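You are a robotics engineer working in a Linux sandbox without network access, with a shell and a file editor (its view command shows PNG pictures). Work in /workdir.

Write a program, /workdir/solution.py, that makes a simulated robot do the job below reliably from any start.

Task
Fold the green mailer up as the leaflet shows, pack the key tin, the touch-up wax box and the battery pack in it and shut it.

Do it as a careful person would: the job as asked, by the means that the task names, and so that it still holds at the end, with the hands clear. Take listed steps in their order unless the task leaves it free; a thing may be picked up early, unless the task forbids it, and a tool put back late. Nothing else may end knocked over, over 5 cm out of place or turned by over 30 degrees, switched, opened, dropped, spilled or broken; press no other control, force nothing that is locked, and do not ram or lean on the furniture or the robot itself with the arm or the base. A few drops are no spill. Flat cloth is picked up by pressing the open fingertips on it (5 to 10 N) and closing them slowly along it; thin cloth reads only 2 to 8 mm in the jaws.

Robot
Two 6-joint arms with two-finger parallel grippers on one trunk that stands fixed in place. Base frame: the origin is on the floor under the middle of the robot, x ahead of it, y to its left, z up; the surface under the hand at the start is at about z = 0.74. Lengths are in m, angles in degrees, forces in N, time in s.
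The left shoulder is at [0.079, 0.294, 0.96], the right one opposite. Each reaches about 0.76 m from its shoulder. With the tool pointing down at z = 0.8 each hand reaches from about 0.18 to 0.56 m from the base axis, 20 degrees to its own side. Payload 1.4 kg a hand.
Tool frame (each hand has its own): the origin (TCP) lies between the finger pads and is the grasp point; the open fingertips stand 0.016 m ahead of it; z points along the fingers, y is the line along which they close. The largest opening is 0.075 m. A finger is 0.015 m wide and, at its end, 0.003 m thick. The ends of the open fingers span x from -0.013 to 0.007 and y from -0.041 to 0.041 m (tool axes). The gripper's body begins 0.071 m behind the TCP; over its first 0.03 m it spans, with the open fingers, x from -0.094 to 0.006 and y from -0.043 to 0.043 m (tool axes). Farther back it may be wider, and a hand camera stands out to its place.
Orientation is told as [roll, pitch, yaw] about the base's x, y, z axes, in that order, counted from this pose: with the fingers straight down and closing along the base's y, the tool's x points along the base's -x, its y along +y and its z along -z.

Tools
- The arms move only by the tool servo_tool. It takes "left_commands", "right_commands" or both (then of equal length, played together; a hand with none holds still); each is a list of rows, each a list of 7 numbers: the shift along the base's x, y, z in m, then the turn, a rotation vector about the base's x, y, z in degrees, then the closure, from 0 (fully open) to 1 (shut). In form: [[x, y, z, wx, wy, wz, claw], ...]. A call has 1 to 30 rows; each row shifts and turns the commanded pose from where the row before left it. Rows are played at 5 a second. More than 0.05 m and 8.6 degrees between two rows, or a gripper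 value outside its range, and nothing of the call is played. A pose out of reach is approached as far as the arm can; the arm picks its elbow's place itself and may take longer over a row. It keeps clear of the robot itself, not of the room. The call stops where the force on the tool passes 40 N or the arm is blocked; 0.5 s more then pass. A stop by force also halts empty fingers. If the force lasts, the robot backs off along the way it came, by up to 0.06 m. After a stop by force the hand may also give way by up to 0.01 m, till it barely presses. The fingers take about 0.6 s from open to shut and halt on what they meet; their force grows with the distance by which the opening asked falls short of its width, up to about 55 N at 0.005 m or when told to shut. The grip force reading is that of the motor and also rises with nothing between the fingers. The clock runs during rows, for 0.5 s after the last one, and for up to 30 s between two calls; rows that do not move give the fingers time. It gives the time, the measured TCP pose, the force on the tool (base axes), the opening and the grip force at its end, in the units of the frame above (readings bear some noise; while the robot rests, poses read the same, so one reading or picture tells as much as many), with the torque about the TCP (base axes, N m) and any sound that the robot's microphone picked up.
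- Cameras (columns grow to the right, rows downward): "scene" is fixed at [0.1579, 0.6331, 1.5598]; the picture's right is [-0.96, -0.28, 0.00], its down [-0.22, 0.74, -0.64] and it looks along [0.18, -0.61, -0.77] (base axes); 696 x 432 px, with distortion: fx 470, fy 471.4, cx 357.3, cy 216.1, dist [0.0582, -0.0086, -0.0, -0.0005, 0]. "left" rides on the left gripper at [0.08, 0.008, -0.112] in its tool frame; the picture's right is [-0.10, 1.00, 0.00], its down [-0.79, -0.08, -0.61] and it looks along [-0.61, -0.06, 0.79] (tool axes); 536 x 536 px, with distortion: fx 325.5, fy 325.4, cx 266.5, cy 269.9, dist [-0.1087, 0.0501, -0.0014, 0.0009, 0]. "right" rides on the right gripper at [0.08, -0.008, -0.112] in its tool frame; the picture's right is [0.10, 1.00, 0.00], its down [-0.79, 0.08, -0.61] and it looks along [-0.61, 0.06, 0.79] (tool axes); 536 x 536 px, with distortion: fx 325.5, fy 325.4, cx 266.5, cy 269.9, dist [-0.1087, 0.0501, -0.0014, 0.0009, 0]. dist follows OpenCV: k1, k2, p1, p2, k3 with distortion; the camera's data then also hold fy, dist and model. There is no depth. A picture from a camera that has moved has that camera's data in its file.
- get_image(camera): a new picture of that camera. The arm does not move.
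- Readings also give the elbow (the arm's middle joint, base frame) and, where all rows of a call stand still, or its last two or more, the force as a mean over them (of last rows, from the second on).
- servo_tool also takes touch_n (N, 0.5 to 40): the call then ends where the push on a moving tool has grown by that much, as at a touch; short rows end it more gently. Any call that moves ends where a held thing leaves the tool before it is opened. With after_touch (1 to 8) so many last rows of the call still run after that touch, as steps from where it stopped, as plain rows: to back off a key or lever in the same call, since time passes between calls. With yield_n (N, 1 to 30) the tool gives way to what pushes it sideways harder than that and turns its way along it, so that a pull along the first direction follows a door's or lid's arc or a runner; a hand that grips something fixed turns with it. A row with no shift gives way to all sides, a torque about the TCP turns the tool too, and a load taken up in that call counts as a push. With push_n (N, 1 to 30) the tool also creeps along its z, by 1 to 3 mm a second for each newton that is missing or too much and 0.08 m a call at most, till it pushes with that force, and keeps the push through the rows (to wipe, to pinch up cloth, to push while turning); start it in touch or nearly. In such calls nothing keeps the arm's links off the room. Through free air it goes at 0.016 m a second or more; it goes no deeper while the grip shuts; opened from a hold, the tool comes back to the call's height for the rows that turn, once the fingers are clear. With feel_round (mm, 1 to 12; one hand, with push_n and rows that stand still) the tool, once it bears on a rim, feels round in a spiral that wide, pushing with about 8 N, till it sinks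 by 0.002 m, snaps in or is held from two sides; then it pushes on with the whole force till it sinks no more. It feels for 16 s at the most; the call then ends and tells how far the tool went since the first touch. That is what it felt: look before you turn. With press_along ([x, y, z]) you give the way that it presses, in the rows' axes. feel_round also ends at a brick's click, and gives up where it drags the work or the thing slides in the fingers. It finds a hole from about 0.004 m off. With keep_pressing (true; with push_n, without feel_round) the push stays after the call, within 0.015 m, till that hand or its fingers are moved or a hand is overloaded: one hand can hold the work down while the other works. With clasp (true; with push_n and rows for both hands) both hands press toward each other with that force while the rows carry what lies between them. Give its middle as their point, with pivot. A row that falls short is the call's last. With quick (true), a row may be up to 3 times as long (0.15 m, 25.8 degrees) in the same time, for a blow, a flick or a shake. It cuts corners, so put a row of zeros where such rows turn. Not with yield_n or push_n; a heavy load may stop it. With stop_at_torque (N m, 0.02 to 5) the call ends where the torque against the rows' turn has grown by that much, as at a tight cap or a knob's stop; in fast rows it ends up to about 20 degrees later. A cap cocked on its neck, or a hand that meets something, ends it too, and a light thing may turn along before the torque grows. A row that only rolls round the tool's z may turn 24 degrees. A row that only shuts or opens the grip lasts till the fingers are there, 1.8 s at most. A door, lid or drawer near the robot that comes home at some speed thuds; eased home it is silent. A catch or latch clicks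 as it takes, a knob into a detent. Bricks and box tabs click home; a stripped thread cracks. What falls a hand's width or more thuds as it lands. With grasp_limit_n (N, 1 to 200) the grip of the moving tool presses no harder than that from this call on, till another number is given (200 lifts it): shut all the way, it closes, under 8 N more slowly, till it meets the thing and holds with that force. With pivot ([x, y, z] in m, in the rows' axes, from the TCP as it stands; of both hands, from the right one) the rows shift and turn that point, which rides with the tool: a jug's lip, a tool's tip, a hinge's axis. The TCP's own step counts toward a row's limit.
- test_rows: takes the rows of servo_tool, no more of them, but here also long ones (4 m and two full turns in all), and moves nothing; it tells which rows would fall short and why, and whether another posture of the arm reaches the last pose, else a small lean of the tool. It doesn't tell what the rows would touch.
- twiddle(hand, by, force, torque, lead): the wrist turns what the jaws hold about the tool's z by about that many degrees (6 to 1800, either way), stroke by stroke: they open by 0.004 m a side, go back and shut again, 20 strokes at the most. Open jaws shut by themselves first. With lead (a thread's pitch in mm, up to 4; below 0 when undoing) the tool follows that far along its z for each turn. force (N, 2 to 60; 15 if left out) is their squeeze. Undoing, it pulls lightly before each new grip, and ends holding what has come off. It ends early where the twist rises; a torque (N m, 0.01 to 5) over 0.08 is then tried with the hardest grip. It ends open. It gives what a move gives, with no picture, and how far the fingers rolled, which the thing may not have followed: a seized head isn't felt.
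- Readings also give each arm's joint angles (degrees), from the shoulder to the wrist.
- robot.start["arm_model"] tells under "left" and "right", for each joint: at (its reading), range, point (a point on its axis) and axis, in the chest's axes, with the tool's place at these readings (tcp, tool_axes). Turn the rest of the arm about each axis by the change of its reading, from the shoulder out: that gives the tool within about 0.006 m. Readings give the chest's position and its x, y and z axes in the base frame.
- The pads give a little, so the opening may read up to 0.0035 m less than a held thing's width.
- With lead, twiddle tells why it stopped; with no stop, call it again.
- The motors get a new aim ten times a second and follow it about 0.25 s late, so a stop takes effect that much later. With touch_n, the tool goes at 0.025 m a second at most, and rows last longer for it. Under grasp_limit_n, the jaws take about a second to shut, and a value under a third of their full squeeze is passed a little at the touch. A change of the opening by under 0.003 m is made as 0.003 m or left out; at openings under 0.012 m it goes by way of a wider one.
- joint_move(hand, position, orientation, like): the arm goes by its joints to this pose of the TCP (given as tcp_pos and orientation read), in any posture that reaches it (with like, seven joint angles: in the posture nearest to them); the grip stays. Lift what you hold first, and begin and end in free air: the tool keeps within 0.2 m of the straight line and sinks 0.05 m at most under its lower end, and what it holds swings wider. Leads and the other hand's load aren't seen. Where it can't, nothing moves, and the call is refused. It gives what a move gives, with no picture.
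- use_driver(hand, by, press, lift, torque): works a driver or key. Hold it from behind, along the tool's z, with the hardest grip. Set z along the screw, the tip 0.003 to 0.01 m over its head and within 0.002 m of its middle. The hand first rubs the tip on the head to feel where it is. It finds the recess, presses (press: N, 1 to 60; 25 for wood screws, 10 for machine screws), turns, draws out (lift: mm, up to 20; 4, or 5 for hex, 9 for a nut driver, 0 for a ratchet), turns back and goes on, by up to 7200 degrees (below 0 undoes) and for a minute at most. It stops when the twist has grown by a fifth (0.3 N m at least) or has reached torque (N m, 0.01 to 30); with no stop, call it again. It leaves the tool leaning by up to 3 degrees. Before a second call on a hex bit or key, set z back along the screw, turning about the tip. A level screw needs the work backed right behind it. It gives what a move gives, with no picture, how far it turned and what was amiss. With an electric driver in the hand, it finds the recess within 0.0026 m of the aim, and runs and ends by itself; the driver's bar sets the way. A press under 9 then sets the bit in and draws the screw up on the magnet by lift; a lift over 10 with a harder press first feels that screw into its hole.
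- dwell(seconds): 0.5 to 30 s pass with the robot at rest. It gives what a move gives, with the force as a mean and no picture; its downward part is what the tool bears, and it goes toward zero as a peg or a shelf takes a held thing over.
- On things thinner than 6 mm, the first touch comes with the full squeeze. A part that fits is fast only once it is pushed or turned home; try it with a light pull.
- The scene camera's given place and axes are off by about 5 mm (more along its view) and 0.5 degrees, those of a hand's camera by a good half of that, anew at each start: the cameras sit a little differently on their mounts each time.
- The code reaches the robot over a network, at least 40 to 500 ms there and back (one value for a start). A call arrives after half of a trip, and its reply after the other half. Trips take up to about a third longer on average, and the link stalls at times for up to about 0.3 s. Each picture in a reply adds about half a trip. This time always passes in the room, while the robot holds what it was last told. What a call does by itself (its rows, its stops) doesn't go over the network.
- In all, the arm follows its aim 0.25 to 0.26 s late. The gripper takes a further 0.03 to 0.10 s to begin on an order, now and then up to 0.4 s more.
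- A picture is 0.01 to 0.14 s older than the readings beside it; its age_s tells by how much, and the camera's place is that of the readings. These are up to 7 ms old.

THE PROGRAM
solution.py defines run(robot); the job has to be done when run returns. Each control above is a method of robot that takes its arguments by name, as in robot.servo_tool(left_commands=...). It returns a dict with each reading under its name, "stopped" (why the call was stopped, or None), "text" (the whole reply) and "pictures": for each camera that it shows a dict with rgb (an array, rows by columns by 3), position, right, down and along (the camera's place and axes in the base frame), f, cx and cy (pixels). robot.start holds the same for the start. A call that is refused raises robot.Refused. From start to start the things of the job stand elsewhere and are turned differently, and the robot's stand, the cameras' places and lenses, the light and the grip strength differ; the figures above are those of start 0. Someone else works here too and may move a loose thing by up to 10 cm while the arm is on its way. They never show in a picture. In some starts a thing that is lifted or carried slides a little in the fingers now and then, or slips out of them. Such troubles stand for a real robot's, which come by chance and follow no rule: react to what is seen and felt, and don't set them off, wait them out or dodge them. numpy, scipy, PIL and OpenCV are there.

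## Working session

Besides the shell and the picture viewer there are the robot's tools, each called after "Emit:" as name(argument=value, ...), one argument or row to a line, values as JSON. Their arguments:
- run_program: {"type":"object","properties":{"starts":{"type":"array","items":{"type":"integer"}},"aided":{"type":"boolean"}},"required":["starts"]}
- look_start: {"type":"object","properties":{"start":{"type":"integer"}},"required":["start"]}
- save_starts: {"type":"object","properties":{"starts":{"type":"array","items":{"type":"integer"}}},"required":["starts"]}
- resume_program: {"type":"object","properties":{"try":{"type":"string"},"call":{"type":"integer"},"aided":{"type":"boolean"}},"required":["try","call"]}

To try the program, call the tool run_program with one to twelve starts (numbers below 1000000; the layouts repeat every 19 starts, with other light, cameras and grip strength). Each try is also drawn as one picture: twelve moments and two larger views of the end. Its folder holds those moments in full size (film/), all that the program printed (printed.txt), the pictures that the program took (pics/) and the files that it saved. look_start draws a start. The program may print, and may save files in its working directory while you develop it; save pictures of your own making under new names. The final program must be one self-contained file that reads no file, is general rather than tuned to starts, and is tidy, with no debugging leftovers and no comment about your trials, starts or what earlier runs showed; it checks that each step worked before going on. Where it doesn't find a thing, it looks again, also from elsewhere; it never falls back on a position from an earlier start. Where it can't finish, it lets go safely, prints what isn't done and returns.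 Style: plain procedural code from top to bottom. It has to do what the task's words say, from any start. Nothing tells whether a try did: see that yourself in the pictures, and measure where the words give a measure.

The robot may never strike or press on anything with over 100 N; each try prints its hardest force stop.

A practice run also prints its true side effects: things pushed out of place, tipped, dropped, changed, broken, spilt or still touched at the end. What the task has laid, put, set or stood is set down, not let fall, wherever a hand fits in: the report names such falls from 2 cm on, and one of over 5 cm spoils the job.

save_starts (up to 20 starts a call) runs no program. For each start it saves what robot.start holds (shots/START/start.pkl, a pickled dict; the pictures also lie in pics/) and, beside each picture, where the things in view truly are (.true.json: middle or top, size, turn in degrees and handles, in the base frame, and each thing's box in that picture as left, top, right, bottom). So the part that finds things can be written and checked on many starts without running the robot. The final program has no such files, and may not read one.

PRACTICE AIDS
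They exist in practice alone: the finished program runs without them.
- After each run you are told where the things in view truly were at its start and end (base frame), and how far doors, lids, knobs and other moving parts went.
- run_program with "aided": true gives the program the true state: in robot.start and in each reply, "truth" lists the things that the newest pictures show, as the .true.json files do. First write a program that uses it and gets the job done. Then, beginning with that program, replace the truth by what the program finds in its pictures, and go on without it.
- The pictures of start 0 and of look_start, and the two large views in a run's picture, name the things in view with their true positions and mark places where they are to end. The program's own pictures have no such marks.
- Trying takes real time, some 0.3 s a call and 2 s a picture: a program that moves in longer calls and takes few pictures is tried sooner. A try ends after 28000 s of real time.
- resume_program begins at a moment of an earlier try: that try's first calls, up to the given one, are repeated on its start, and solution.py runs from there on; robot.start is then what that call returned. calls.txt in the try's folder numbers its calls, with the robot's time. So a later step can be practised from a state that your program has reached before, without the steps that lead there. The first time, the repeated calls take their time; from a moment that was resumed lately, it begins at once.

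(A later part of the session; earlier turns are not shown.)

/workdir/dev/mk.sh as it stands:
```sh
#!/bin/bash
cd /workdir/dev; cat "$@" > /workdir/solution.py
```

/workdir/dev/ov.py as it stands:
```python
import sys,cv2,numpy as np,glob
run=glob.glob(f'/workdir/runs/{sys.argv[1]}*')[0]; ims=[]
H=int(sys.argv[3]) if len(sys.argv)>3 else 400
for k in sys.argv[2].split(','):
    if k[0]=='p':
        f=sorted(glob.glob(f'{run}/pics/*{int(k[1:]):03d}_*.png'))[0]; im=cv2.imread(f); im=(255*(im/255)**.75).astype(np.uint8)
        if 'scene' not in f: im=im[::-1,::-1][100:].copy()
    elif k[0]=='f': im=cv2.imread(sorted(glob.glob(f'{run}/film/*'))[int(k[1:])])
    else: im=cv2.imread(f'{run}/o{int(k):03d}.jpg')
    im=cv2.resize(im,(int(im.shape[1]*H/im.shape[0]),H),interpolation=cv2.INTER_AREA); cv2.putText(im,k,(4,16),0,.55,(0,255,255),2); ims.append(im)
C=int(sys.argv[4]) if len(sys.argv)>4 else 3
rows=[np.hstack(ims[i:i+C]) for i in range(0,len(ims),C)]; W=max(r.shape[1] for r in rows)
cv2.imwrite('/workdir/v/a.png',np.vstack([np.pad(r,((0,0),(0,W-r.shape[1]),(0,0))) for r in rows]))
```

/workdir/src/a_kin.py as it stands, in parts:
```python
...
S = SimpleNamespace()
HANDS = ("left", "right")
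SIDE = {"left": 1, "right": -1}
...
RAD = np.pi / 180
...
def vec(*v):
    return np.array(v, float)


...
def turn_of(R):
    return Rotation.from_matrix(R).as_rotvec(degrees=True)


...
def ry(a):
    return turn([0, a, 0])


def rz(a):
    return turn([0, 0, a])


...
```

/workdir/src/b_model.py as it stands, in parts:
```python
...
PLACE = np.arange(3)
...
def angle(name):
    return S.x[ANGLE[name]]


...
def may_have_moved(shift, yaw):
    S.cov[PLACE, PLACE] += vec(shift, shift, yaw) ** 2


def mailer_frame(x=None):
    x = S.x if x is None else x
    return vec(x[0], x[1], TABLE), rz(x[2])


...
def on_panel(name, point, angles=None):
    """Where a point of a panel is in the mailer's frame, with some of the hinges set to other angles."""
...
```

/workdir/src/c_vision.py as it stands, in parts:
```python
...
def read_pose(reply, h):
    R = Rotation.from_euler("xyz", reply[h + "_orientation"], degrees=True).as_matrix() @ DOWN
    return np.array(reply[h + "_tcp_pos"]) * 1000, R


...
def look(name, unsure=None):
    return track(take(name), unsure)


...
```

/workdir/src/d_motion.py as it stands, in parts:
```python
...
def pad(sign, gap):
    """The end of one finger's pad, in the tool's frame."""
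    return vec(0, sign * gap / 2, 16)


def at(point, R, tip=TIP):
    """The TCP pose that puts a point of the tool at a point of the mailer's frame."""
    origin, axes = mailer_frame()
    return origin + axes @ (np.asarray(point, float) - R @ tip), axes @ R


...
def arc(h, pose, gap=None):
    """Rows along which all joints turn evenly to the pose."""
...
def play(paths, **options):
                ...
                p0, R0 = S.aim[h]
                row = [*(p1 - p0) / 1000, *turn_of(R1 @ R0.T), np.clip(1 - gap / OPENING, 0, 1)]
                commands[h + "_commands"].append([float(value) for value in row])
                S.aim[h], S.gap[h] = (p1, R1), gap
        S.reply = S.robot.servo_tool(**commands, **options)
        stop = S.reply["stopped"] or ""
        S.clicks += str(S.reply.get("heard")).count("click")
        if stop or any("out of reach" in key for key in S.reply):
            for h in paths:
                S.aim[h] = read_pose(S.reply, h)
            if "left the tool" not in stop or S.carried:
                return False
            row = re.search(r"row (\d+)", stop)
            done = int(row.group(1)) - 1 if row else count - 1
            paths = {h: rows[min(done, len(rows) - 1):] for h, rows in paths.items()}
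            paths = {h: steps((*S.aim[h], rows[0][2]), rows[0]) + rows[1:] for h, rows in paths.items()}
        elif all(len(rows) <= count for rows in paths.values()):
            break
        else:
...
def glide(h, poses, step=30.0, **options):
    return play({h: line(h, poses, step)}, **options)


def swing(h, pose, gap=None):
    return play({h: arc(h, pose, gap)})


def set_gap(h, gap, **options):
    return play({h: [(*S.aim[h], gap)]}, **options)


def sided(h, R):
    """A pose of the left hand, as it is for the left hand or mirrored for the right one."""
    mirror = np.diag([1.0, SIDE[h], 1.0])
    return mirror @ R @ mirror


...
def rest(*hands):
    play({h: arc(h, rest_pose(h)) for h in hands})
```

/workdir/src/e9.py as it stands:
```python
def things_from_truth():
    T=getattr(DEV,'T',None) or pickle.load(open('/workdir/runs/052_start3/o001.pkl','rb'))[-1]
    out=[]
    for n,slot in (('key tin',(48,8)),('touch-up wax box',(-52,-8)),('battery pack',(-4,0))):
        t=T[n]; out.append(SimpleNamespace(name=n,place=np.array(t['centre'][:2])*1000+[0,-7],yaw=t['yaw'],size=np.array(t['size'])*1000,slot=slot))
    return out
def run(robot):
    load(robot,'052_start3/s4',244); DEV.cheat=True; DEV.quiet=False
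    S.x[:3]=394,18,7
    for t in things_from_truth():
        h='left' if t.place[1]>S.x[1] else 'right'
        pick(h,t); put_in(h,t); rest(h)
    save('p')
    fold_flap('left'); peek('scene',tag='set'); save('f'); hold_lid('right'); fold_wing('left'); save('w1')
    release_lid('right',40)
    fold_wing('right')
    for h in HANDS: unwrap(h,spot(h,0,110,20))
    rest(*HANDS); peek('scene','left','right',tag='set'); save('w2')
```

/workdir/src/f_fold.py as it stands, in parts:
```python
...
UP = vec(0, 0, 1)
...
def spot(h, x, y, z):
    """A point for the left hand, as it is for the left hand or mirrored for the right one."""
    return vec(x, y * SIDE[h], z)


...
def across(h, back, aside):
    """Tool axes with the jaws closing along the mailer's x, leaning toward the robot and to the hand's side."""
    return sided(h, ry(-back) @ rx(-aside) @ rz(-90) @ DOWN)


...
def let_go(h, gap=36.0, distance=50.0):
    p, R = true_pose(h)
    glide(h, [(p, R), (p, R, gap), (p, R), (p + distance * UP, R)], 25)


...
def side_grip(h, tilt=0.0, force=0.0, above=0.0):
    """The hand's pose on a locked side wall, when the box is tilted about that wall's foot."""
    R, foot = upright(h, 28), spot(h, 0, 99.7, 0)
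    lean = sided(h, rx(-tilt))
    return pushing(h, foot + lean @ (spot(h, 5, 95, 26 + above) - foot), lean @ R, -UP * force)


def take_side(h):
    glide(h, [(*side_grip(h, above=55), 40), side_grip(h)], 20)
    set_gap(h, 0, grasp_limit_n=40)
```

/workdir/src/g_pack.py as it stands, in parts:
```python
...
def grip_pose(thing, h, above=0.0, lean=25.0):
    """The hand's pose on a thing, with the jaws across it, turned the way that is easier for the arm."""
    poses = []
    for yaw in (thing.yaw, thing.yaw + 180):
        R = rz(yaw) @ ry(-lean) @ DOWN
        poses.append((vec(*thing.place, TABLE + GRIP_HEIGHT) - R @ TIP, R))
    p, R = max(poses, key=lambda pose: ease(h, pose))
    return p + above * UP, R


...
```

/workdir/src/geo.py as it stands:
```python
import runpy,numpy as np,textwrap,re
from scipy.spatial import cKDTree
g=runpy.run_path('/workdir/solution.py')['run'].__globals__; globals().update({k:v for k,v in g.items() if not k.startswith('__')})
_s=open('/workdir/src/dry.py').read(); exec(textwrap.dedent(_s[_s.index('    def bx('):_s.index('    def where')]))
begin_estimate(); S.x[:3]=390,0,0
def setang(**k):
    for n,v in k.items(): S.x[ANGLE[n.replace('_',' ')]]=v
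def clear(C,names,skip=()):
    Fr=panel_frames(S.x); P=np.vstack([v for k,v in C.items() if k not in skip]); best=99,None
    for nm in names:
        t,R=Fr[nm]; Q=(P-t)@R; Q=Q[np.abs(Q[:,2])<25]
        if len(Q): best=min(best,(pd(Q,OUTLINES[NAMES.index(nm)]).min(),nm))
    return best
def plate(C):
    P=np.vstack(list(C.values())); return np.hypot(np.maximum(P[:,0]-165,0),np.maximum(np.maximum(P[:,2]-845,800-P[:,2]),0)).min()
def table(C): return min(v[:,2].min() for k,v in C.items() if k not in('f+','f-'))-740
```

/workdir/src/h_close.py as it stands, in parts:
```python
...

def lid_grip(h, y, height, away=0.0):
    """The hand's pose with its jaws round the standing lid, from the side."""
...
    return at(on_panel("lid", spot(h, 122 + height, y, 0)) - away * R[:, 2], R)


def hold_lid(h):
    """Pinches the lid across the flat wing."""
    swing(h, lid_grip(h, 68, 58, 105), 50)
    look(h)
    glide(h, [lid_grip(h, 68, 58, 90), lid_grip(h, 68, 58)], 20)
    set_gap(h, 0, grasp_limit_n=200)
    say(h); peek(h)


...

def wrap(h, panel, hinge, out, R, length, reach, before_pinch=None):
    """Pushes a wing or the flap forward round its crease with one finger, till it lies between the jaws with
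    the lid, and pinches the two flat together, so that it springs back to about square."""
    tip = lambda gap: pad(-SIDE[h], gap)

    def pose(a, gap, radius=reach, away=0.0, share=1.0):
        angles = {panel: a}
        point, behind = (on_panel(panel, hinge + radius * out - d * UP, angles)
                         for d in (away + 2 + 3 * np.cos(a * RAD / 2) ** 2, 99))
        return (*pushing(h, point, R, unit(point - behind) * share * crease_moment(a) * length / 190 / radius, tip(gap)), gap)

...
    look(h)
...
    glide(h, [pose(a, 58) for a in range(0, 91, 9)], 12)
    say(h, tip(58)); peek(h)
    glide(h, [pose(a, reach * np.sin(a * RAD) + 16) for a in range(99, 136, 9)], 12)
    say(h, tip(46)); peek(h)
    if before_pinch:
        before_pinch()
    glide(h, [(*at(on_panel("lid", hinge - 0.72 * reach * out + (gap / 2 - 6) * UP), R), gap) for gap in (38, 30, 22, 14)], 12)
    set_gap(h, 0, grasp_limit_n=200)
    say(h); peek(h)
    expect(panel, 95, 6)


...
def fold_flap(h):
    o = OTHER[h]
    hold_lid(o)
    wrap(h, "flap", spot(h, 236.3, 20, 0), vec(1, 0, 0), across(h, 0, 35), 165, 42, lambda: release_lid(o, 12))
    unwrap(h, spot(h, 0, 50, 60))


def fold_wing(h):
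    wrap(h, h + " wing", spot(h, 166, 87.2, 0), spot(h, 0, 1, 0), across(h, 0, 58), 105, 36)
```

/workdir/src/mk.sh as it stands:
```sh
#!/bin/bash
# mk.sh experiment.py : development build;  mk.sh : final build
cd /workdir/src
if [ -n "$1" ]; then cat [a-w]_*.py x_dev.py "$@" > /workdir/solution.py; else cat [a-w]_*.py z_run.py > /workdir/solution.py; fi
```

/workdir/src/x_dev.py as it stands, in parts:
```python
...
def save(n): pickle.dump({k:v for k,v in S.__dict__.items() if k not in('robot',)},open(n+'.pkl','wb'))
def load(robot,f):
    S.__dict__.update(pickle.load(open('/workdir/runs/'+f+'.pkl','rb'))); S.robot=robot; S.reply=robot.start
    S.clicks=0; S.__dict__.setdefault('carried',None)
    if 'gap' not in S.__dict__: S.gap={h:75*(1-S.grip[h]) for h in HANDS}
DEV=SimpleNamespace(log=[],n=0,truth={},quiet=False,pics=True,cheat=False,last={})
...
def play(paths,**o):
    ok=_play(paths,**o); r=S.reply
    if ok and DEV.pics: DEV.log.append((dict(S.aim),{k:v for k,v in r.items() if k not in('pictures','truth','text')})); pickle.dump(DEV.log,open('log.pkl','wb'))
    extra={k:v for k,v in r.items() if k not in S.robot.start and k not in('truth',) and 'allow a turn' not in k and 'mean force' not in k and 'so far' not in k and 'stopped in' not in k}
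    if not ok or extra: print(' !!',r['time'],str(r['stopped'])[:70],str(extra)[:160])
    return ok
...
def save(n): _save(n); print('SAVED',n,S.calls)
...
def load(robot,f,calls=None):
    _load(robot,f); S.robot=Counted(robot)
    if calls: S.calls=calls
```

```bash
cd /workdir/src; python3 - <<'E'
s=open('h_close.py').read()
s=s.replace("def wrap(h, panel, hinge, out, R, length,","def wrap(h, panel, hinge, out, length,").replace("    tip = lambda gap: pad(-SIDE[h], gap)\n","    R, tip = across(h, 0, 58), lambda gap: pad(-SIDE[h], gap)\n")
s=s.replace("vec(1, 0, 0), across(h, 0, 35), 165","vec(1, 0, 0), 165").replace("spot(h, 0, 1, 0), across(h, 0, 58), 105","spot(h, 0, 1, 0), 105")
s=s.replace("""    swing(h, pose(0, 58, 85, 18, 0)[:2], 58)
    look(h)
    glide(h, [pose(0, 58, 70, 14, 0), pose(0, 58, reach, 12, 0)], 20)""","""    p, axes, _ = pose(0, 58, reach, 14, 0)
    swing(h, (p - 90 * axes[:, 2], axes), 58)
    look(h)
    glide(h, [pose(0, 58, reach, 14, 0)], 20)""")
open('h_close.py','w').write(s)
E
./mk.sh e9.py; python3 dry.py 3 -f
```

```text
3 Trouble("a place is out of the right hand's reach") [('run', 1312), ('fold_wing', 1224), ('wrap', 1193), ('swing', 638), ('arc', 587), ('aim_for', 553)] raise Trouble("a place is out of the %s hand's reach" % h)
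   >pick[glide(h, [(*grip_pose(thing, h, 30] l.cam/Lwin:-1
   >pick[set_gap(h, 0, grasp_limit_n=25)] l.cam/Lwin:1
   >pick[return glide(h, [grip_pose(thing, ] l.cam/Lwin:-1
   >put_in[slide(h, [point - 2 * UP], R, step] r.f+/base:2 r.f-/base:2
   >put_in[set_gap(h, thing.size[1] + 8)] l.f-/base:1 r.f+/base:1 r.f-/base:2
   fold_flap>hold_lid[set_gap(h, 0, grasp_limit_n=200)] r.f+/lid:-1 r.f+/flap:2 r.f+/Rwin:-1 r.f-/lid:-1 r.f-/flap:2 r.f-/Rwin:-1
   fold_flap>wrap[glide(h, [pose(0, 58, reach, 14, 0] l.f-/flap:2
   fold_flap>wrap[glide(h, [pose(a, 58) for a in ran] l.f-/flap:-1
   fold_flap>wrap[glide(h, [pose(a, reach * np.sin(a] l.f-/flap:-1
   <lambda>>release_lid[glide(h, [(p, R), (p, R, gap), (p ] r.f+/lid:-1 r.f+/flap:-1 r.f+/Rwin:-1 r.f-/lid:-1 r.f-/flap:0 r.f-/Rwin:-1
   fold_flap>wrap[glide(h, [(*at(on_panel("lid", hin] l.f-/flap:-1
   fold_flap>wrap[set_gap(h, 0, grasp_limit_n=200)] l.f+/lid:-1 l.f+/flap:-1 l.f-/lid:-1 l.f-/flap:-1
   fold_flap>unwrap[glide(h, [(p, R)] + [(p + forward ] l.f+/lid:-1 l.f+/flap:-1 l.f-/lid:-1 l.f-/flap:-1
   >hold_lid[glide(h, [lid_grip(h, 68, 58, 90),] r.f+/flap:0
   >hold_lid[set_gap(h, 0, grasp_limit_n=200)] r.f+/lid:-1 r.f+/flap:0 r.f+/Rwin:-1 r.f-/lid:-1 r.f-/flap:1 r.f-/Rwin:-1
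   fold_wing>wrap[glide(h, [pose(0, 58, reach, 14, 0] l.f-/Lwin:3
   fold_wing>wrap[glide(h, [pose(a, 58) for a in ran] l.f-/Lwin:-1
   fold_wing>wrap[glide(h, [pose(a, reach * np.sin(a] l.f-/Lwin:-1 l.f-/flap:0
   fold_wing>wrap[glide(h, [(*at(on_panel("lid", hin] l.f+/lid:2 l.f+/Lwin:3 l.f-/flap:0 l.f-/Lwin:-1
   fold_wing>wrap[set_gap(h, 0, grasp_limit_n=200)] l.f+/lid:-1 l.f+/flap:1 l.f+/Lwin:-1 l.f-/lid:-1 l.f-/flap:1 l.f-/Lwin:-1
   >release_lid[glide(h, [(p, R), (p, R, gap), (p ] r.f+/lid:-1 r.f+/flap:0 r.f+/Rwin:-1 r.f-/lid:-1 r.f-/flap:1 r.f-/Rwin:-1
```

```bash
cd /workdir/src; python3 - <<'E'
s=open('h_close.py').read()
s=s.replace('''def lid_grip(h, y, height, away=0.0):
    """The hand's pose with its jaws round the standing lid, from the side."""
    R = ry(-(angle("back") + angle("lid") - 90)) @ across(h, 0, 58)
    return at(on_panel("lid", spot(h, 122 + height, y, 0)) - away * R[:, 2], R)
''','''def sideways(h, away=0.0):
    """Tool axes for the jaws to go round the standing lid from the side. Farther off, the tool turns a little
    to spare the wrist."""
    return sided(h, rz(2 + away / 9)) @ across(h, 0, 65 - away / 12)


def lid_grip(h, away=0.0):
    return at(on_panel("lid", spot(h, 176, 68, 0)) - away * sideways(h)[:, 2], sideways(h, away))
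''')
s=s.replace("lid_grip(h, 68, 58, 105), 50","lid_grip(h, 100), 40").replace("[lid_grip(h, 68, 58, 90), lid_grip(h, 68, 58)]","[lid_grip(h, 85), lid_grip(h)]")
s=s.replace("R, tip = across(h, 0, 58),","R, tip = sideways(h),")
s=s.replace("swing(h, (p - 90 * axes[:, 2], axes), 58)","swing(h, (p - 70 * axes[:, 2], mailer_frame()[1] @ sideways(h, 110)), 58)")
open('h_close.py','w').write(s)
E
./mk.sh e9.py; python3 dry.py 3 -f | grep -v "put_in\|pick\["
```

```text
3 dry ok 121 64
   fold_flap>hold_lid[glide(h, [lid_grip(h, 85), lid_gri] r.body/Rwin:7
   fold_flap>hold_lid[set_gap(h, 0, grasp_limit_n=200)] r.f+/lid:-1 r.f+/Rwin:-1 r.f-/lid:-1 r.f-/Rwin:-1 r.body/Rwin:7
   fold_flap>wrap[glide(h, [pose(0, 58, reach, 14, 0] l.f-/flap:-1
   fold_flap>wrap[glide(h, [pose(a, 58) for a in ran] l.f-/flap:-1
   fold_flap>wrap[glide(h, [pose(a, reach * np.sin(a] l.f-/flap:-1
   <lambda>>release_lid[glide(h, [(p, R), (p, R, gap), (p ] r.f+/lid:-1 r.f+/flap:1 r.f+/Rwin:-1 r.f-/lid:-1 r.f-/Rwin:-1 r.body/Rwin:7
   fold_flap>wrap[glide(h, [(*at(on_panel("lid", hin] l.f+/lid:1 l.f+/flap:2 l.f+/Lwin:3 l.f-/flap:-1
   fold_flap>wrap[set_gap(h, 0, grasp_limit_n=200)] l.f+/lid:-1 l.f+/flap:-1 l.f-/lid:-1 l.f-/flap:-1
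   fold_flap>unwrap[glide(h, [(p, R)] + [(p + forward ] l.f+/lid:-1 l.f+/flap:-1 l.f-/lid:-1 l.f-/flap:-1 l.f+/Lwin:2
   >hold_lid[glide(h, [lid_grip(h, 85), lid_gri] r.body/Rwin:7
   >hold_lid[set_gap(h, 0, grasp_limit_n=200)] r.f+/lid:-1 r.f+/Rwin:-1 r.f-/lid:-1 r.f-/Rwin:-1 r.body/Rwin:7
   fold_wing>wrap[glide(h, [pose(a, 58) for a in ran] l.f-/Lwin:-1 r.f+/Rwin:-1
   fold_wing>wrap[glide(h, [pose(a, reach * np.sin(a] l.f-/Lwin:-1 r.f+/Rwin:-1
   fold_wing>wrap[glide(h, [(*at(on_panel("lid", hin] l.f+/lid:1 l.f+/Lwin:2 l.f-/Lwin:-1 r.f+/Rwin:-1 r.f-/lid:1 r.f-/Rwin:2
   fold_wing>wrap[set_gap(h, 0, grasp_limit_n=200)] l.f+/lid:-1 l.f+/Lwin:-1 l.f-/lid:-1 l.f-/Lwin:-1 r.f+/lid:-1 r.f+/Rwin:-1 r.f-/lid:-1 r.f-/Rwin:-1
   >release_lid[glide(h, [(p, R), (p, R, gap), (p ] r.f+/lid:-1 r.f+/Rwin:-1 r.f-/lid:-1 r.f-/Rwin:-1 r.body/Rwin:7
   >unwrap[glide(h, [(p, R)] + [(p + forward ] l.f+/lid:-1 l.f+/Lwin:-1 l.f-/lid:-1 l.f-/Lwin:-1 r.f+/lid:-1 r.f+/Rwin:-1 r.f-/lid:-1 r.f-/Rwin:-1
```

```bash
cd /workdir/src; sed -i 's/pose(0, 58, reach, 14, 0)/pose(0, 58, reach, 19, 0)/' h_close.py; ./mk.sh e9.py; python3 dry.py 3 | grep -v "put_in\|pick\["
```

```text
3 dry ok 121 64
```

Emit:
resume_program(
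  try="052_start3",
  call=244,
  aided=true,
)

```text
start 3: the program crashed; ended at 491 s after 48 calls; force stops 0; side effects: kit box lid is still touched; kit box flap is still touched; kit box right dust is still touched; picture: runs/053_start3/film.png
truly, at the start (base frame, m): green mailer middle [0.325, -0.006, 0.741], turned -79.0 degrees; key tin middle [0.537, 0.262, 0.748], turned -125.0 degrees; green mailer inside top [0.329, -0.005, 0.743], turned -79.0 degrees; touch-up wax box middle [0.478, -0.2, 0.748], turned 99.0 degrees; battery pack middle [0.559, -0.153, 0.749], turned -157.0 degrees; green mailer left back ear middle [0.39, 0.13, 0.741], turned to 0.0 degrees (shut 90.0, open 0.0); green mailer left wall top middle [0.294, 0.156, 0.741], turned to 0.0 degrees (shut 90.0, open 0.0); green mailer left inner wall middle [0.287, 0.19, 0.741], turned to 0.0 degrees (shut 90.0, open 0.0); green mailer left outer wall middle [0.3, 0.122, 0.741], turned to -0.0 degrees (shut 90.0, open 0.0); green mailer left lid wing middle [0.481, 0.136, 0.741], turned to 0.0 degrees (shut 90.0, open 0.0); green mailer left front ear middle [0.215, 0.096, 0.741], turned to -0.0 degrees (shut 90.0, open 0.0); green mailer back wall middle [0.414, 0.011, 0.741], turned to -0.0 degrees (shut 90.0, open 0.0); green mailer lid middle [0.501, 0.028, 0.741], turned to -0.0 degrees (shut 90.0, open 0.0); green mailer front wall middle [0.236, -0.023, 0.741], turned to 0.0 degrees (shut 90.0, open 0.0); green mailer tuck flap middle [0.585, 0.044, 0.741], turned to -0.0 degrees (shut 90.0, open 0.0); green mailer right back ear middle [0.435, -0.108, 0.741], turned to 0.0 degrees (shut 90.0, open 0.0)
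truly, at the end (base frame, m): green mailer middle [0.435, 0.032, 0.764], turned -76.0 degrees; key tin middle [0.425, 0.079, 0.773], turned -166.0 degrees; green mailer inside top [0.439, 0.033, 0.764], turned -76.0 degrees; touch-up wax box middle [0.478, -0.2, 0.748], turned 98.0 degrees; battery pack middle [0.431, 0.031, 0.777], turned -163.0 degrees; green mailer right lid wing middle [0.533, -0.056, 0.86], turned to 0.5 degrees (shut 90.0, open 0.0); green mailer tuck flap middle [0.479, 0.044, 0.902], turned to 114.1 degrees (shut 90.0, open 0.0); green mailer lid middle [0.507, 0.051, 0.858], turned to 26.6 degrees (shut 90.0, open 0.0); green mailer right wall top middle [0.48, -0.054, 0.824], turned to 87.5 degrees (shut 90.0, open 0.0); green mailer left lid wing middle [0.48, 0.158, 0.857], turned to 1.4 degrees (shut 90.0, open 0.0); green mailer right back ear middle [0.498, -0.05, 0.782], turned to 89.5 degrees (shut 90.0, open 0.0); green mailer right inner wall middle [0.468, -0.054, 0.795], turned to 91.8 degrees (shut 90.0, open 0.0); green mailer right outer wall middle [0.47, -0.061, 0.795], turned to 89.6 degrees (shut 90.0, open 0.0); green mailer left wall top middle [0.435, 0.131, 0.822], turned to 83.3 degrees (shut 90.0, open 0.0); green mailer right front ear middle [0.438, -0.065, 0.806], turned to 89.5 degrees (shut 90.0, open 0.0); green mailer back wall middle [0.5, 0.048, 0.772], turned to 89.0 degrees (shut 90.0, open 0.0)
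truly, parts that move: green mailer left back ear turns from 90 (shut) to 0 (open) degrees: 0 at the start, 0 to 89.9 on the way, 89.5 at the end; green mailer left wall top turns from 90 (shut) to 0 (open) degrees: 0 at the start, 0 to 92.8 on the way, 83.3 at the end; green mailer left inner wall turns from 90 (shut) to 0 (open) degrees: 0 at the start, 0 to 110.5 on the way, 96 at the end; green mailer left outer wall turns from 90 (shut) to 0 (open) degrees: -0 at the start, -0 to 90.3 on the way, 89.6 at the end; green mailer left lid wing turns from 90 (shut) to 0 (open) degrees: 0 at the start, 0 to 1.7 on the way, 1.4 at the end; green mailer left front ear turns from 90 (shut) to 0 (open) degrees: -0 at the start, -0 to 89.9 on the way, 89.5 at the end; green mailer back wall turns from 90 (shut) to 0 (open) degrees: -0 at the start, -0 to 90.2 on the way, 89 at the end; green mailer lid turns from 90 (shut) to 0 (open) degrees: -0 at the start, -5.3 to 26.6 on the way, 26.6 at the end
43 aim[  3.  -52.    9.5] at[ 24.7 -42.3  22.8] F[-1.  0.  3.] gap0.0
   r t457 aim[ 138.5 -202.     6.5] at[ 161.5 -192.8   18.5] F[-0. -0.  0.] gap29.1
 #3 r t463 128/246 d[-11.7   2.6  -0.4] box[403.  17.  15.] T[403 24 16] 
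   r t466 aim[ 3.  -4.   7.3] at[25.5  3.4 21.6] F[-5. -2.  5.] gap29.1
SAVED p 280
 #4 r t477 77/199 d[-7.   3.1 -1.6] box[405.  16.  15.] T[410 27 16] 
   r t480 aim[ 63.1 -68.  118.4] at[ 85.1 -59.8 132.2] F[ 2. -1.  1.] gap1.9
  TRUE  back=89 front=89 Ltop=83 Rbe=90 Rinn=92 Rout=90 Rtop=88 x=429 y=35 yaw=15
 #5 l t483 16/48 d[-29.2   1.3  -0.1] box[432.  23.  14.] T[429 35 15] 
   l t489 aim[ 17.2  30.8 160.9] at[ 18.7  23.4 175.8] F[-1.  0.  9.] gap57.7
  TRUE  Linn=96 lid=2 Rfe=90 flap=101 x=426 tilt=2
   l t491 aim[ 57.9  33.6 134. ] at[ 40.3  19.9 157.7] F[-7.  7. 15.] gap46.8
  TRUE  lid=27 flap=114 x=435 y=32 tilt=22
Traceback (most recent call last):
  File "solution.py", line 1314, in run
    fold_flap('left'); peek('scene',tag='set'); save('f'); hold_lid('right'); fold_wing('left'); save('w1')
    ~~~~~~~~~^^^^^^^^
  File "solution.py", line 1223, in fold_flap
    wrap(h, "flap", spot(h, 236.3, 20, 0), vec(1, 0, 0), 165, 42, lambda: release_lid(o, 12))
    ~~~~^^^^^^^^^^^^^^^^^^^^^^^^^^^^^^^^^^^^^^^^^^^^^^^^^^^^^^^^^^^^^^^^^^^^^^^^^^^^^^^^^^^^^
  File "solution.py", line 1205, in wrap
    before_pinch()
    ~~~~~~~~~~~~^^
  File "solution.py", line 1223, in <lambda>
    wrap(h, "flap", spot(h, 236.3, 20, 0), vec(1, 0, 0), 165, 42, lambda: release_lid(o, 12))
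                                                                          ~~~~~~~~~~~^^^^^^^
  File "solution.py", line 1182, in release_lid
    glide(h, [(p, R), (p, R, gap), (p - 70 * R[:, 2], R)], 20)
    ~~~~~^^^^^^^^^^^^^^^^^^^^^^^^^^^^^^^^^^^^^^^^^^^^^^^^^^^^^
  File "solution.py", line 634, in glide
    return play({h: line(h, poses, step)}, **options)
                    ~~~~^^^^^^^^^^^^^^^^
  File "solution.py", line 581, in line
    rows += steps(rows[-1], (*aim_for(h, pose[:2]), pose[2] if len(pose) > 2 else rows[-1][2]), step)
                              ~~~~~~~^^^^^^^^^^^^^
  File "solution.py", line 553, in aim_for
    raise Trouble("a place is out of the %s hand's reach" % h)
<run_path>.Trouble: a place is out of the right hand's reach
```

```bash
cd /workdir; head -20 runs/053_start3/printed.txt; ls runs/053_start3/pics; python3 dev/ov.py 053 1,2,3,4,5,f11 300 3
```

```text
   l t407 aim[170.8 217.8   6.5] at[169.2 218.4   5. ] F[ 2. -0. -0.] gap41.5
 #1 l t413 88/196 d[ 4.9  2.9 -0.4] box[393.  19.   8.] T[388 23 11] back=89 Linn=90/96
   l t417 aim[ 3.1 48.1 10.2] at[ 1.  49.1 10.3] F[-2.  2.  4.] gap41.5
   r t432 aim[  50.8 -236.1    6.5] at[  70.7 -225.2   19.3] F[-1. -0.  2.] gap0.0
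 #2 r t440 126/216 d[ 2.3  0.6 -1.5] box[390.  17.   9.] T[390 25 10] 
   r t443 aim[  3.  -52.    9.5] at[ 24.7 -42.3  22.8] F[-1.  0.  3.] gap0.0
   r t457 aim[ 138.5 -202.     6.5] at[ 161.5 -192.8   18.5] F[-0. -0.  0.] gap29.1
 #3 r t463 128/246 d[-11.7   2.6  -0.4] box[403.  17.  15.] T[403 24 16] 
   r t466 aim[ 3.  -4.   7.3] at[25.5  3.4 21.6] F[-5. -2.  5.] gap29.1
SAVED p 280
 #4 r t477 77/199 d[-7.   3.1 -1.6] box[405.  16.  15.] T[410 27 16] 
   r t480 aim[ 63.1 -68.  118.4] at[ 85.1 -59.8 132.2] F[ 2. -1.  1.] gap1.9
  TRUE  back=89 front=89 Ltop=83 Rbe=90 Rinn=92 Rout=90 Rtop=88 x=429 y=35 yaw=15
 #5 l t483 16/48 d[-29.2   1.3  -0.1] box[432.  23.  14.] T[429 35 15] 
   l t489 aim[ 17.2  30.8 160.9] at[ 18.7  23.4 175.8] F[-1.  0.  9.] gap57.7
  TRUE  Linn=96 lid=2 Rfe=90 flap=101 x=426 tilt=2
   l t491 aim[ 57.9  33.6 134. ] at[ 40.3  19.9 157.7] F[-7.  7. 15.] gap46.8
  TRUE  lid=27 flap=114 x=435 y=32 tilt=22
Traceback (most recent call last):
297_scene.json
297_scene.png
304_left.json
304_left.png
317_right.json
317_right.png
330_right.json
330_right.png
338_right.json
338_right.png
341_right.json
341_right.png
343_left.json
343_left.png
346_left.json
346_left.png
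348_left.json
348_left.png
```

View /workdir/v/a.png

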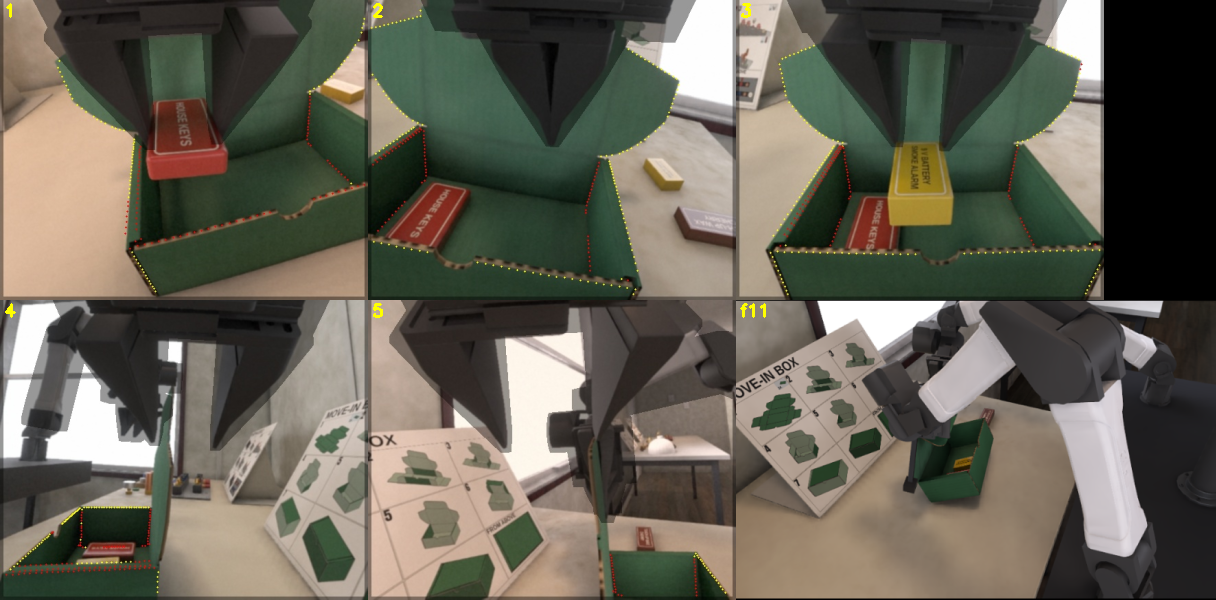

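```bash
cd /workdir/src; cat > t9.py <<'E'
from geo import *
import pickle
for run,lo,hi in (('050',-8,None),('051',0,None),('052',0,None)):
    L=pickle.load(open(f'/workdir/runs/{run}_start3/log.pkl','rb'))
    for aim,r in L[lo:hi]:
        p,R=read_pose(r,'right'); print(run,r['time'],(p-aim['right'][0]).round(0),turn_of(R@aim['right'][1].T).round(1),np.round(r['right_contact_force']),r['right_finger_gap'],[k[:50] for k in r if not k.startswith(('left','right','chest','time','stopped'))])
E
python3 t9.py; grep -h '!!' ../runs/05[012]_start3/printed.txt
```

```text
050 352.4 [32. 26. 29.] [ 6.8 -8.3 -0.5] [-0. -0. 30.] 0.0102 ['heard']
050 355.0 [ 0. -1. -0.] [ 0.1 -0.1  0.4] [ 4.  1. -3.] 0.0301 []
051 355.0 [32. 26. 29.] [ 6.5 -8.5 -0.5] [-1.  0. 27.] 0.0099 []
051 357.5 [-0. -2. -1.] [-0.1 -0.3  0.2] [ 0. -0. -4.] 0.0357 []
051 359.9 [-0. -1. -0.] [-0.1 -0.3  0.2] [ 0. -0. -3.] 0.0357 []
051 363.3 [ 0. -2.  2.] [ 0.1 -0.1 -0.2] [-0.  0.  2.] 0.0387 []
051 365.2 [ 0. -2.  2.] [ 0.1 -0.1  0.1] [0. 2. 2.] 0.0087 []
051 366.7 [ 1. -2.  2.] [-0.2 -0.2 -0. ] [0. 1. 3.] 0.0087 []
051 369.6 [ 1. -2.  2.] [-0.2 -0.2 -0. ] [0. 0. 4.] 0.0087 []
051 372.6 [ 1. -2.  2.] [-0.1 -0.2  0. ] [-1.  0.  3.] 0.0087 []
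051 375.2 [17. 15. 12.] [ 4.1 -4.  -0.2] [ 1. -0. 16.] 0.009 []
051 381.4 [18. 14. 12.] [ 3.5 -4.5 -0.2] [-0.  0. 12.] 0.009 []
051 384.4 [19. 13. 12.] [ 3.3 -4.7 -0.2] [-1.  2. 15.] 0.009 []
051 385.9 [19. 13. 12.] [ 3.3 -4.7 -0.2] [-0.  1. 13.] 0.009 []
051 387.8 [19. 13. 12.] [ 3.2 -4.7 -0.2] [-1. -0. 14.] 0.009 []
051 389.6 [19. 13. 12.] [ 3.2 -4.7 -0.2] [-0.  2. 12.] 0.009 []
051 391.4 [19. 13. 12.] [ 3.2 -4.7 -0.2] [-0.  1. 14.] 0.009 []
051 395.5 [21. 16. 14.] [ 3.8 -5.3 -0.3] [-0. -0.  2.] 0.009 ['stops so far']
051 397.8 [19. 12.  9.] [ 3.  -4.8 -0.2] [ 0.  1. -2.] 0.036 ['stops so far']
051 400.6 [18. 12. 11.] [ 3.6 -4.1 -1.5] [ 0. -0. -2.] 0.036 ['stops so far']
052 386.0 [21. 14. 14.] [ 3.3 -5.3 -0.2] [-1. -0.  2.] 0.009 []
052 387.8 [21. 12. 13.] [ 2.9 -5.3 -0.3] [-0. -2.  4.] 0.009 []
052 389.1 [21. 12. 13.] [ 2.9 -5.3 -0.3] [-0. -0.  3.] 0.009 []
052 390.6 [21. 12. 13.] [ 2.8 -5.3 -0.4] [-0. -0.  2.] 0.009 ['heard']
052 393.1 [21. 12. 13.] [ 2.9 -5.3 -0.3] [-1. -2.  4.] 0.009 []
052 395.8 [20. 13.  8.] [ 3.1 -4.6 -0.2] [-0.  0. -3.] 0.036 []
052 398.5 [20. 13.  9.] [ 3.6 -3.7 -1.6] [ 1.  0. -2.] 0.036 []
 !! 352.4 None {'heard': 'click, click'}
 !! 393.0 stopped in row 2 (left hand): the force on the tool passed its limit a {}
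 !! 390.6 None {'heard': 'click, click'}
```

```bash
cd /workdir/src; python3 - <<'E'
s=open('d_motion.py').read()
s=s.replace("""            for h in paths:
                S.aim[h] = read_pose(S.reply, h)
""","""            for h in HANDS if "force" in stop else paths:
                S.aim[h] = read_pose(S.reply, h)
""")
s=s.replace('''def swing(h, pose, gap=None):
    return play({h: arc(h, pose, gap)})
''','''def swing(h, pose, gap=None):
    """Moves through free air. A hand that ends far from its aim has had its aim reset by a stop, and goes on."""
    done = play({h: arc(h, pose, gap)})
    if not done or np.linalg.norm(read_pose(S.reply, h)[0] - S.aim[h][0]) > 9:
        S.aim[h] = read_pose(S.reply, h)
        done = play({h: arc(h, pose, gap)})
    return done
''')
open('d_motion.py','w').write(s)
s=open('x_dev.py').read()
s=s.replace("    S.clicks=0; S.__dict__","    for h in HANDS:\n        if not getattr(DEV,'dry',0) and np.linalg.norm(read_pose(S.reply,h)[0]-S.aim[h][0])>6: S.aim[h]=read_pose(S.reply,h)\n    S.clicks=0; S.__dict__")
open('x_dev.py','w').write(s)
s=open('h_close.py').read()
s=s.replace("reach * np.sin(a * RAD) + 16","reach * np.sin(a * RAD) + 8")
open('h_close.py','w').write(s)
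s=open('g_pack.py').read()
s+='''

def carry_box(h, goal):
    """Slides the box to the goal by the gripped side wall."""
    start, poses = S.x[PLACE].copy(), []
    for k in np.linspace(0, 1, 6):
        S.x[PLACE] = start + (goal - start) * k
        poses.append(side_grip(h))
    glide(h, poses, 12)
    may_have_moved(3, 2)
'''
open('g_pack.py','w').write(s)
s=open('e9.py').read()
s=s.replace("    S.x[:3]=394,18,7\n","    S.x[:3]=394,18,7\n    swing('right',side_grip('right',above=90),40); look('right'); take_side('right'); carry_box('right',vec(385,10,0)); let_go('right',36,70); look('right'); rest('right')\n")
s=s.replace("save('f');","save('f')\n    if angle('flap')<80: return\n   ")
open('e9.py','w').write(s)
E
cat e9.py; ./mk.sh e9.py; python3 dry.py 3 -c
```

```text
def things_from_truth():
    T=getattr(DEV,'T',None) or pickle.load(open('/workdir/runs/052_start3/o001.pkl','rb'))[-1]
    out=[]
    for n,slot in (('key tin',(48,8)),('touch-up wax box',(-52,-8)),('battery pack',(-4,0))):
        t=T[n]; out.append(SimpleNamespace(name=n,place=np.array(t['centre'][:2])*1000+[0,-7],yaw=t['yaw'],size=np.array(t['size'])*1000,slot=slot))
    return out
def run(robot):
    load(robot,'052_start3/s4',244); DEV.cheat=True; DEV.quiet=False
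    S.x[:3]=394,18,7
    swing('right',side_grip('right',above=90),40); look('right'); take_side('right'); carry_box('right',vec(385,10,0)); let_go('right',36,70); look('right'); rest('right')
    for t in things_from_truth():
        h='left' if t.place[1]>S.x[1] else 'right'
        pick(h,t); put_in(h,t); rest(h)
    save('p')
    fold_flap('left'); peek('scene',tag='set'); save('f')
    if angle('flap')<80: return
    hold_lid('right'); fold_wing('left'); save('w1')
    release_lid('right',40)
    fold_wing('right')
    for h in HANDS: unwrap(h,spot(h,0,110,20))
    rest(*HANDS); peek('scene','left','right',tag='set'); save('w2')
3 dry ok 133 70
   >carry_box[glide(h, poses, 12)] r.body/lid:-1 r.body/Rwin:-1 r.wrist/flap:3
   >pick[glide(h, [(*grip_pose(thing, h, 30] l.cam/Lwin:-1
   >pick[set_gap(h, 0, grasp_limit_n=25)] l.cam/Lwin:-1
   >pick[return glide(h, [grip_pose(thing, ] l.cam/Lwin:-1
   fold_flap>hold_lid[glide(h, [lid_grip(h, 85), lid_gri] r.body/Rwin:7
   fold_flap>hold_lid[set_gap(h, 0, grasp_limit_n=200)] r.body/Rwin:7
   <lambda>>release_lid[glide(h, [(p, R), (p, R, gap), (p ] r.body/Rwin:7
   fold_flap>wrap[glide(h, [(*at(on_panel("lid", hin] l.body/flap:2
   fold_flap>wrap[set_gap(h, 0, grasp_limit_n=200)] l.body/flap:2
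   >hold_lid[glide(h, [lid_grip(h, 85), lid_gri] r.body/Rwin:7
   >hold_lid[set_gap(h, 0, grasp_limit_n=200)] r.body/Rwin:7
   >release_lid[glide(h, [(p, R), (p, R, gap), (p ] r.body/Rwin:7
```

```bash
cd /workdir/src; python3 - <<'E'
s=open('g_pack.py').read()
s=s.replace("return p + above * UP, R","return p + above * UP + spot(h, 0, max(above - 15, 0) * 0.7, 0), R")
open('g_pack.py','w').write(s)
E
./mk.sh e9.py; python3 dry.py 3 -c | grep "dry\|pick\|Trou"
```

```text
3 dry ok 134 70
   >pick[glide(h, [(*grip_pose(thing, h, 30] l.cam/Lwin:-1
   >pick[set_gap(h, 0, grasp_limit_n=25)] l.cam/Lwin:-1
   >pick[return glide(h, [grip_pose(thing, ] l.cam/Lwin:0
```

Emit:
resume_program(
  try="052_start3",
  call=244,
  aided=true,
)

```text
start 3: the program ran to its end; ended at 562 s after 94 calls; force stops 0; side effects: none; picture: runs/054_start3/film.png
truly, at the start (base frame, m): green mailer middle [0.325, -0.006, 0.741], turned -79.0 degrees; key tin middle [0.537, 0.262, 0.748], turned -125.0 degrees; green mailer inside top [0.329, -0.005, 0.743], turned -79.0 degrees; touch-up wax box middle [0.478, -0.2, 0.748], turned 99.0 degrees; battery pack middle [0.559, -0.153, 0.749], turned -157.0 degrees; green mailer left back ear middle [0.39, 0.13, 0.741], turned to 0.0 degrees (shut 90.0, open 0.0); green mailer left wall top middle [0.294, 0.156, 0.741], turned to 0.0 degrees (shut 90.0, open 0.0); green mailer left inner wall middle [0.287, 0.19, 0.741], turned to 0.0 degrees (shut 90.0, open 0.0); green mailer left outer wall middle [0.3, 0.122, 0.741], turned to -0.0 degrees (shut 90.0, open 0.0); green mailer left lid wing middle [0.481, 0.136, 0.741], turned to 0.0 degrees (shut 90.0, open 0.0); green mailer left front ear middle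 [0.215, 0.096, 0.741], turned to -0.0 degrees (shut 90.0, open 0.0); green mailer back wall middle [0.414, 0.011, 0.741], turned to -0.0 degrees (shut 90.0, open 0.0); green mailer lid middle [0.501, 0.028, 0.741], turned to -0.0 degrees (shut 90.0, open 0.0); green mailer front wall middle [0.236, -0.023, 0.741], turned to 0.0 degrees (shut 90.0, open 0.0); green mailer tuck flap middle [0.585, 0.044, 0.741], turned to -0.0 degrees (shut 90.0, open 0.0); green mailer right back ear middle [0.435, -0.108, 0.741], turned to 0.0 degrees (shut 90.0, open 0.0)
truly, at the end (base frame, m): green mailer middle [0.406, 0.002, 0.741], turned -95.0 degrees; key tin middle [0.4, 0.052, 0.764], turned 178.0 degrees; green mailer inside top [0.41, 0.002, 0.743], turned -95.0 degrees; touch-up wax box middle [0.398, -0.052, 0.751], turned -5.0 degrees; battery pack middle [0.397, -0.003, 0.752], turned 176.0 degrees; hammer arrester middle [0.32, 0.564, 0.779], turned -90.0 degrees; green mailer right lid wing middle [0.434, -0.084, 0.862], turned to 100.0 degrees (shut 90.0, open 0.0); green mailer right wall top middle [0.398, -0.093, 0.805], turned to 86.2 degrees (shut 90.0, open 0.0); green mailer right outer wall middle [0.398, -0.096, 0.773], turned to 89.6 degrees (shut 90.0, open 0.0); green mailer right inner wall middle [0.398, -0.089, 0.774], turned to 93.1 degrees (shut 90.0, open 0.0); green mailer left wall top middle [0.414, 0.097, 0.805], turned to 83.3 degrees (shut 90.0, open 0.0); green mailer left lid wing middle [0.448, 0.08, 0.862], turned to 103.4 degrees (shut 90.0, open 0.0); green mailer left outer wall middle [0.414, 0.1, 0.773], turned to 89.6 degrees (shut 90.0, open 0.0); green mailer left inner wall middle [0.414, 0.093, 0.774], turned to 96.0 degrees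 (shut 90.0, open 0.0); green mailer tuck flap middle [0.436, 0.0, 0.917], turned to 93.8 degrees (shut 90.0, open 0.0); green mailer lid middle [0.464, -0.003, 0.862], turned to 0.1 degrees (shut 90.0, open 0.0)
truly, parts that move: green mailer left back ear turns from 90 (shut) to 0 (open) degrees: 0 at the start, 0 to 89.5 on the way, 89.5 at the end; green mailer left wall top turns from 90 (shut) to 0 (open) degrees: 0 at the start, 0 to 83.3 on the way, 83.3 at the end; green mailer left inner wall turns from 90 (shut) to 0 (open) degrees: 0 at the start, 0 to 96 on the way, 96 at the end; green mailer left outer wall turns from 90 (shut) to 0 (open) degrees: -0 at the start, -0 to 89.6 on the way, 89.6 at the end; green mailer left lid wing turns from 90 (shut) to 0 (open) degrees: 0 at the start, 0 to 172 on the way, 103.4 at the end; green mailer left front ear turns from 90 (shut) to 0 (open) degrees: -0 at the start, -0 to 89.5 on the way, 89.5 at the end; green mailer back wall turns from 90 (shut) to 0 (open) degrees: -0 at the start, -0 to 90.4 on the way, 90.4 at the end; green mailer lid turns from 90 (shut) to 0 (open) degrees: -0 at the start, -0.5 to 3.3 on the way, 0.1 at the end
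d[-4.5  2.  -1.3] box[387.   7.   1.] T[389 16 1] 
   l t423 aim[154.5 245.4   6.5] at[153.8 245.    4.8] F[-0.  0.  0.] gap15.5
 #3 l t429 103/218 d[-7.5  3.5 -2.5] box[391.   6.  -0.] T[392 13 -1] Linn=90/96
   l t433 aim[ 3.  48.  10.2] at[ 1.4 48.9 10.3] F[-2.  1.  2.] gap15.5
   r t447 aim[  88.3 -212.1    6.5] at[  86.3 -213.     8.3] F[ 1. -0.  0.] gap31.3
 #4 r t454 139/236 d[ 0.3  0.9 -0.3] box[392.   4.  -3.] T[392 13 -1] 
   r t458 aim[  3.  -52.    9.5] at[  2.6 -52.9  13.5] F[1. 1. 4.] gap31.3
   r t472 aim[ 174.2 -156.     6.5] at[ 174.4 -155.5    8.8] F[5. 2. 1.] gap29.5
 #5 r t479 158/303 d[ 0.6 -0.9 -0.7] box[392.   4.  -3.] T[392 13 -1] 
   r t482 aim[ 3.  -4.   7.3] at[ 0.9 -4.6 11.4] F[-1. -1.  6.] gap29.5
SAVED p 288
 #6 r t492 94/216 d[-0.2  1.9 -0.8] box[392.   3.  -3.] T[392 13 -1] 
   r t495 aim[ 60.2 -68.  118.4] at[ 59.6 -69.8 120.5] F[ 1. -0.  1.] gap2.2
  TRUE  back=90 front=89 Ltop=83 Rbe=90 Rinn=93 Rout=90 Rtop=86 x=393 y=14 yaw=-3
 #7 l t498 26/48 d[ 1.1  1.9 -1.9] box[392.   2.  -3.] T[394 15 -3] 
   l t504 aim[ 16.1  29.7 161.4] at[ 12.6  23.2 170.6] F[0. 1. 4.] gap57.7
  TRUE  Linn=96 Rfe=90 Rwin=2 flap=105 x=390
   l t506 aim[ 51.4  33.8 134.1] at[ 39.8  27.6 138.9] F[-8.  1.  4.] gap38.1
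  TRUE  flap=158 x=394 y=16
   l t511 aim[ 58.1  20.  148.4] at[ 57.4  21.2 147.1] F[-4.  0.  1.] gap6.5
  TRUE  lid=3 flap=172 x=398 y=6 yaw=-1
  TRUE set Lout=90 flap=95
SAVED f 306
 #8 r t515 87/207 d[-6.6  8.9  0.1] box[400.  -7.  -4.] T[398 6 -2] 
   r t519 aim[ 58.5 -68.  118.4] at[ 57.1 -70.6 120.6] F[ 1. -1.  2.] gap2.2
  TRUE  lid=0 x=401 y=8 yaw=-4
 #9 l t521 76/188 d[-6.3  9.8  0.4] box[398. -12.  -6.] T[401 8 -4] 
   l t526 aim[ 19.2  81.9 115.5] at[ 16.9  85.5 111.4] F[ 6.  4. -2.] gap58.3
  TRUE  Lfe=90 Lwin=111 x=397
   l t528 aim[ 42.8  57.4 117.2] at[ 35.4  64.6 111.8] F[-11.   9.  -0.] gap34.1
  TRUE  Lwin=140 Rwin=-1 x=407 y=5 yaw=-6
   l t536 aim[ 57.3  61.3 108.4] at[ 57.9  65.3 109.1] F[3. 7. 3.] gap6.5
  TRUE  Lwin=172 Rwin=2 x=403 yaw=-4
SAVED w1 321
 #10 r t540 82/205 d[-15.4  -2.5   0.7] box[406. -13.  -4.] T[405 -4 -1] Lwin=95/172
   r t546 aim[ 19.1 -83.3 114.4] at[ 17.7 -87.4 113.8] F[-1. -2. -1.] gap58.3
  TRUE  Rwin=94 y=-5 yaw=-1
   r t548 aim[ 44.7 -57.7 117.6] at[ 36.9 -60.9 117.8] F[-6. -3. -0.] gap33.5
  TRUE  Lbe=90 Rwin=149 x=406 yaw=1
   r t551 aim[ 56.7 -61.3 108.4] at[ 53.3 -63.8 111. ] F[-2. -2.  2.] gap5.3
  TRUE  Rwin=172 x=403 yaw=-2
  TRUE set Lwin=103 Rwin=100 x=406 y=2 yaw=-5
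SAVED w2 338
```

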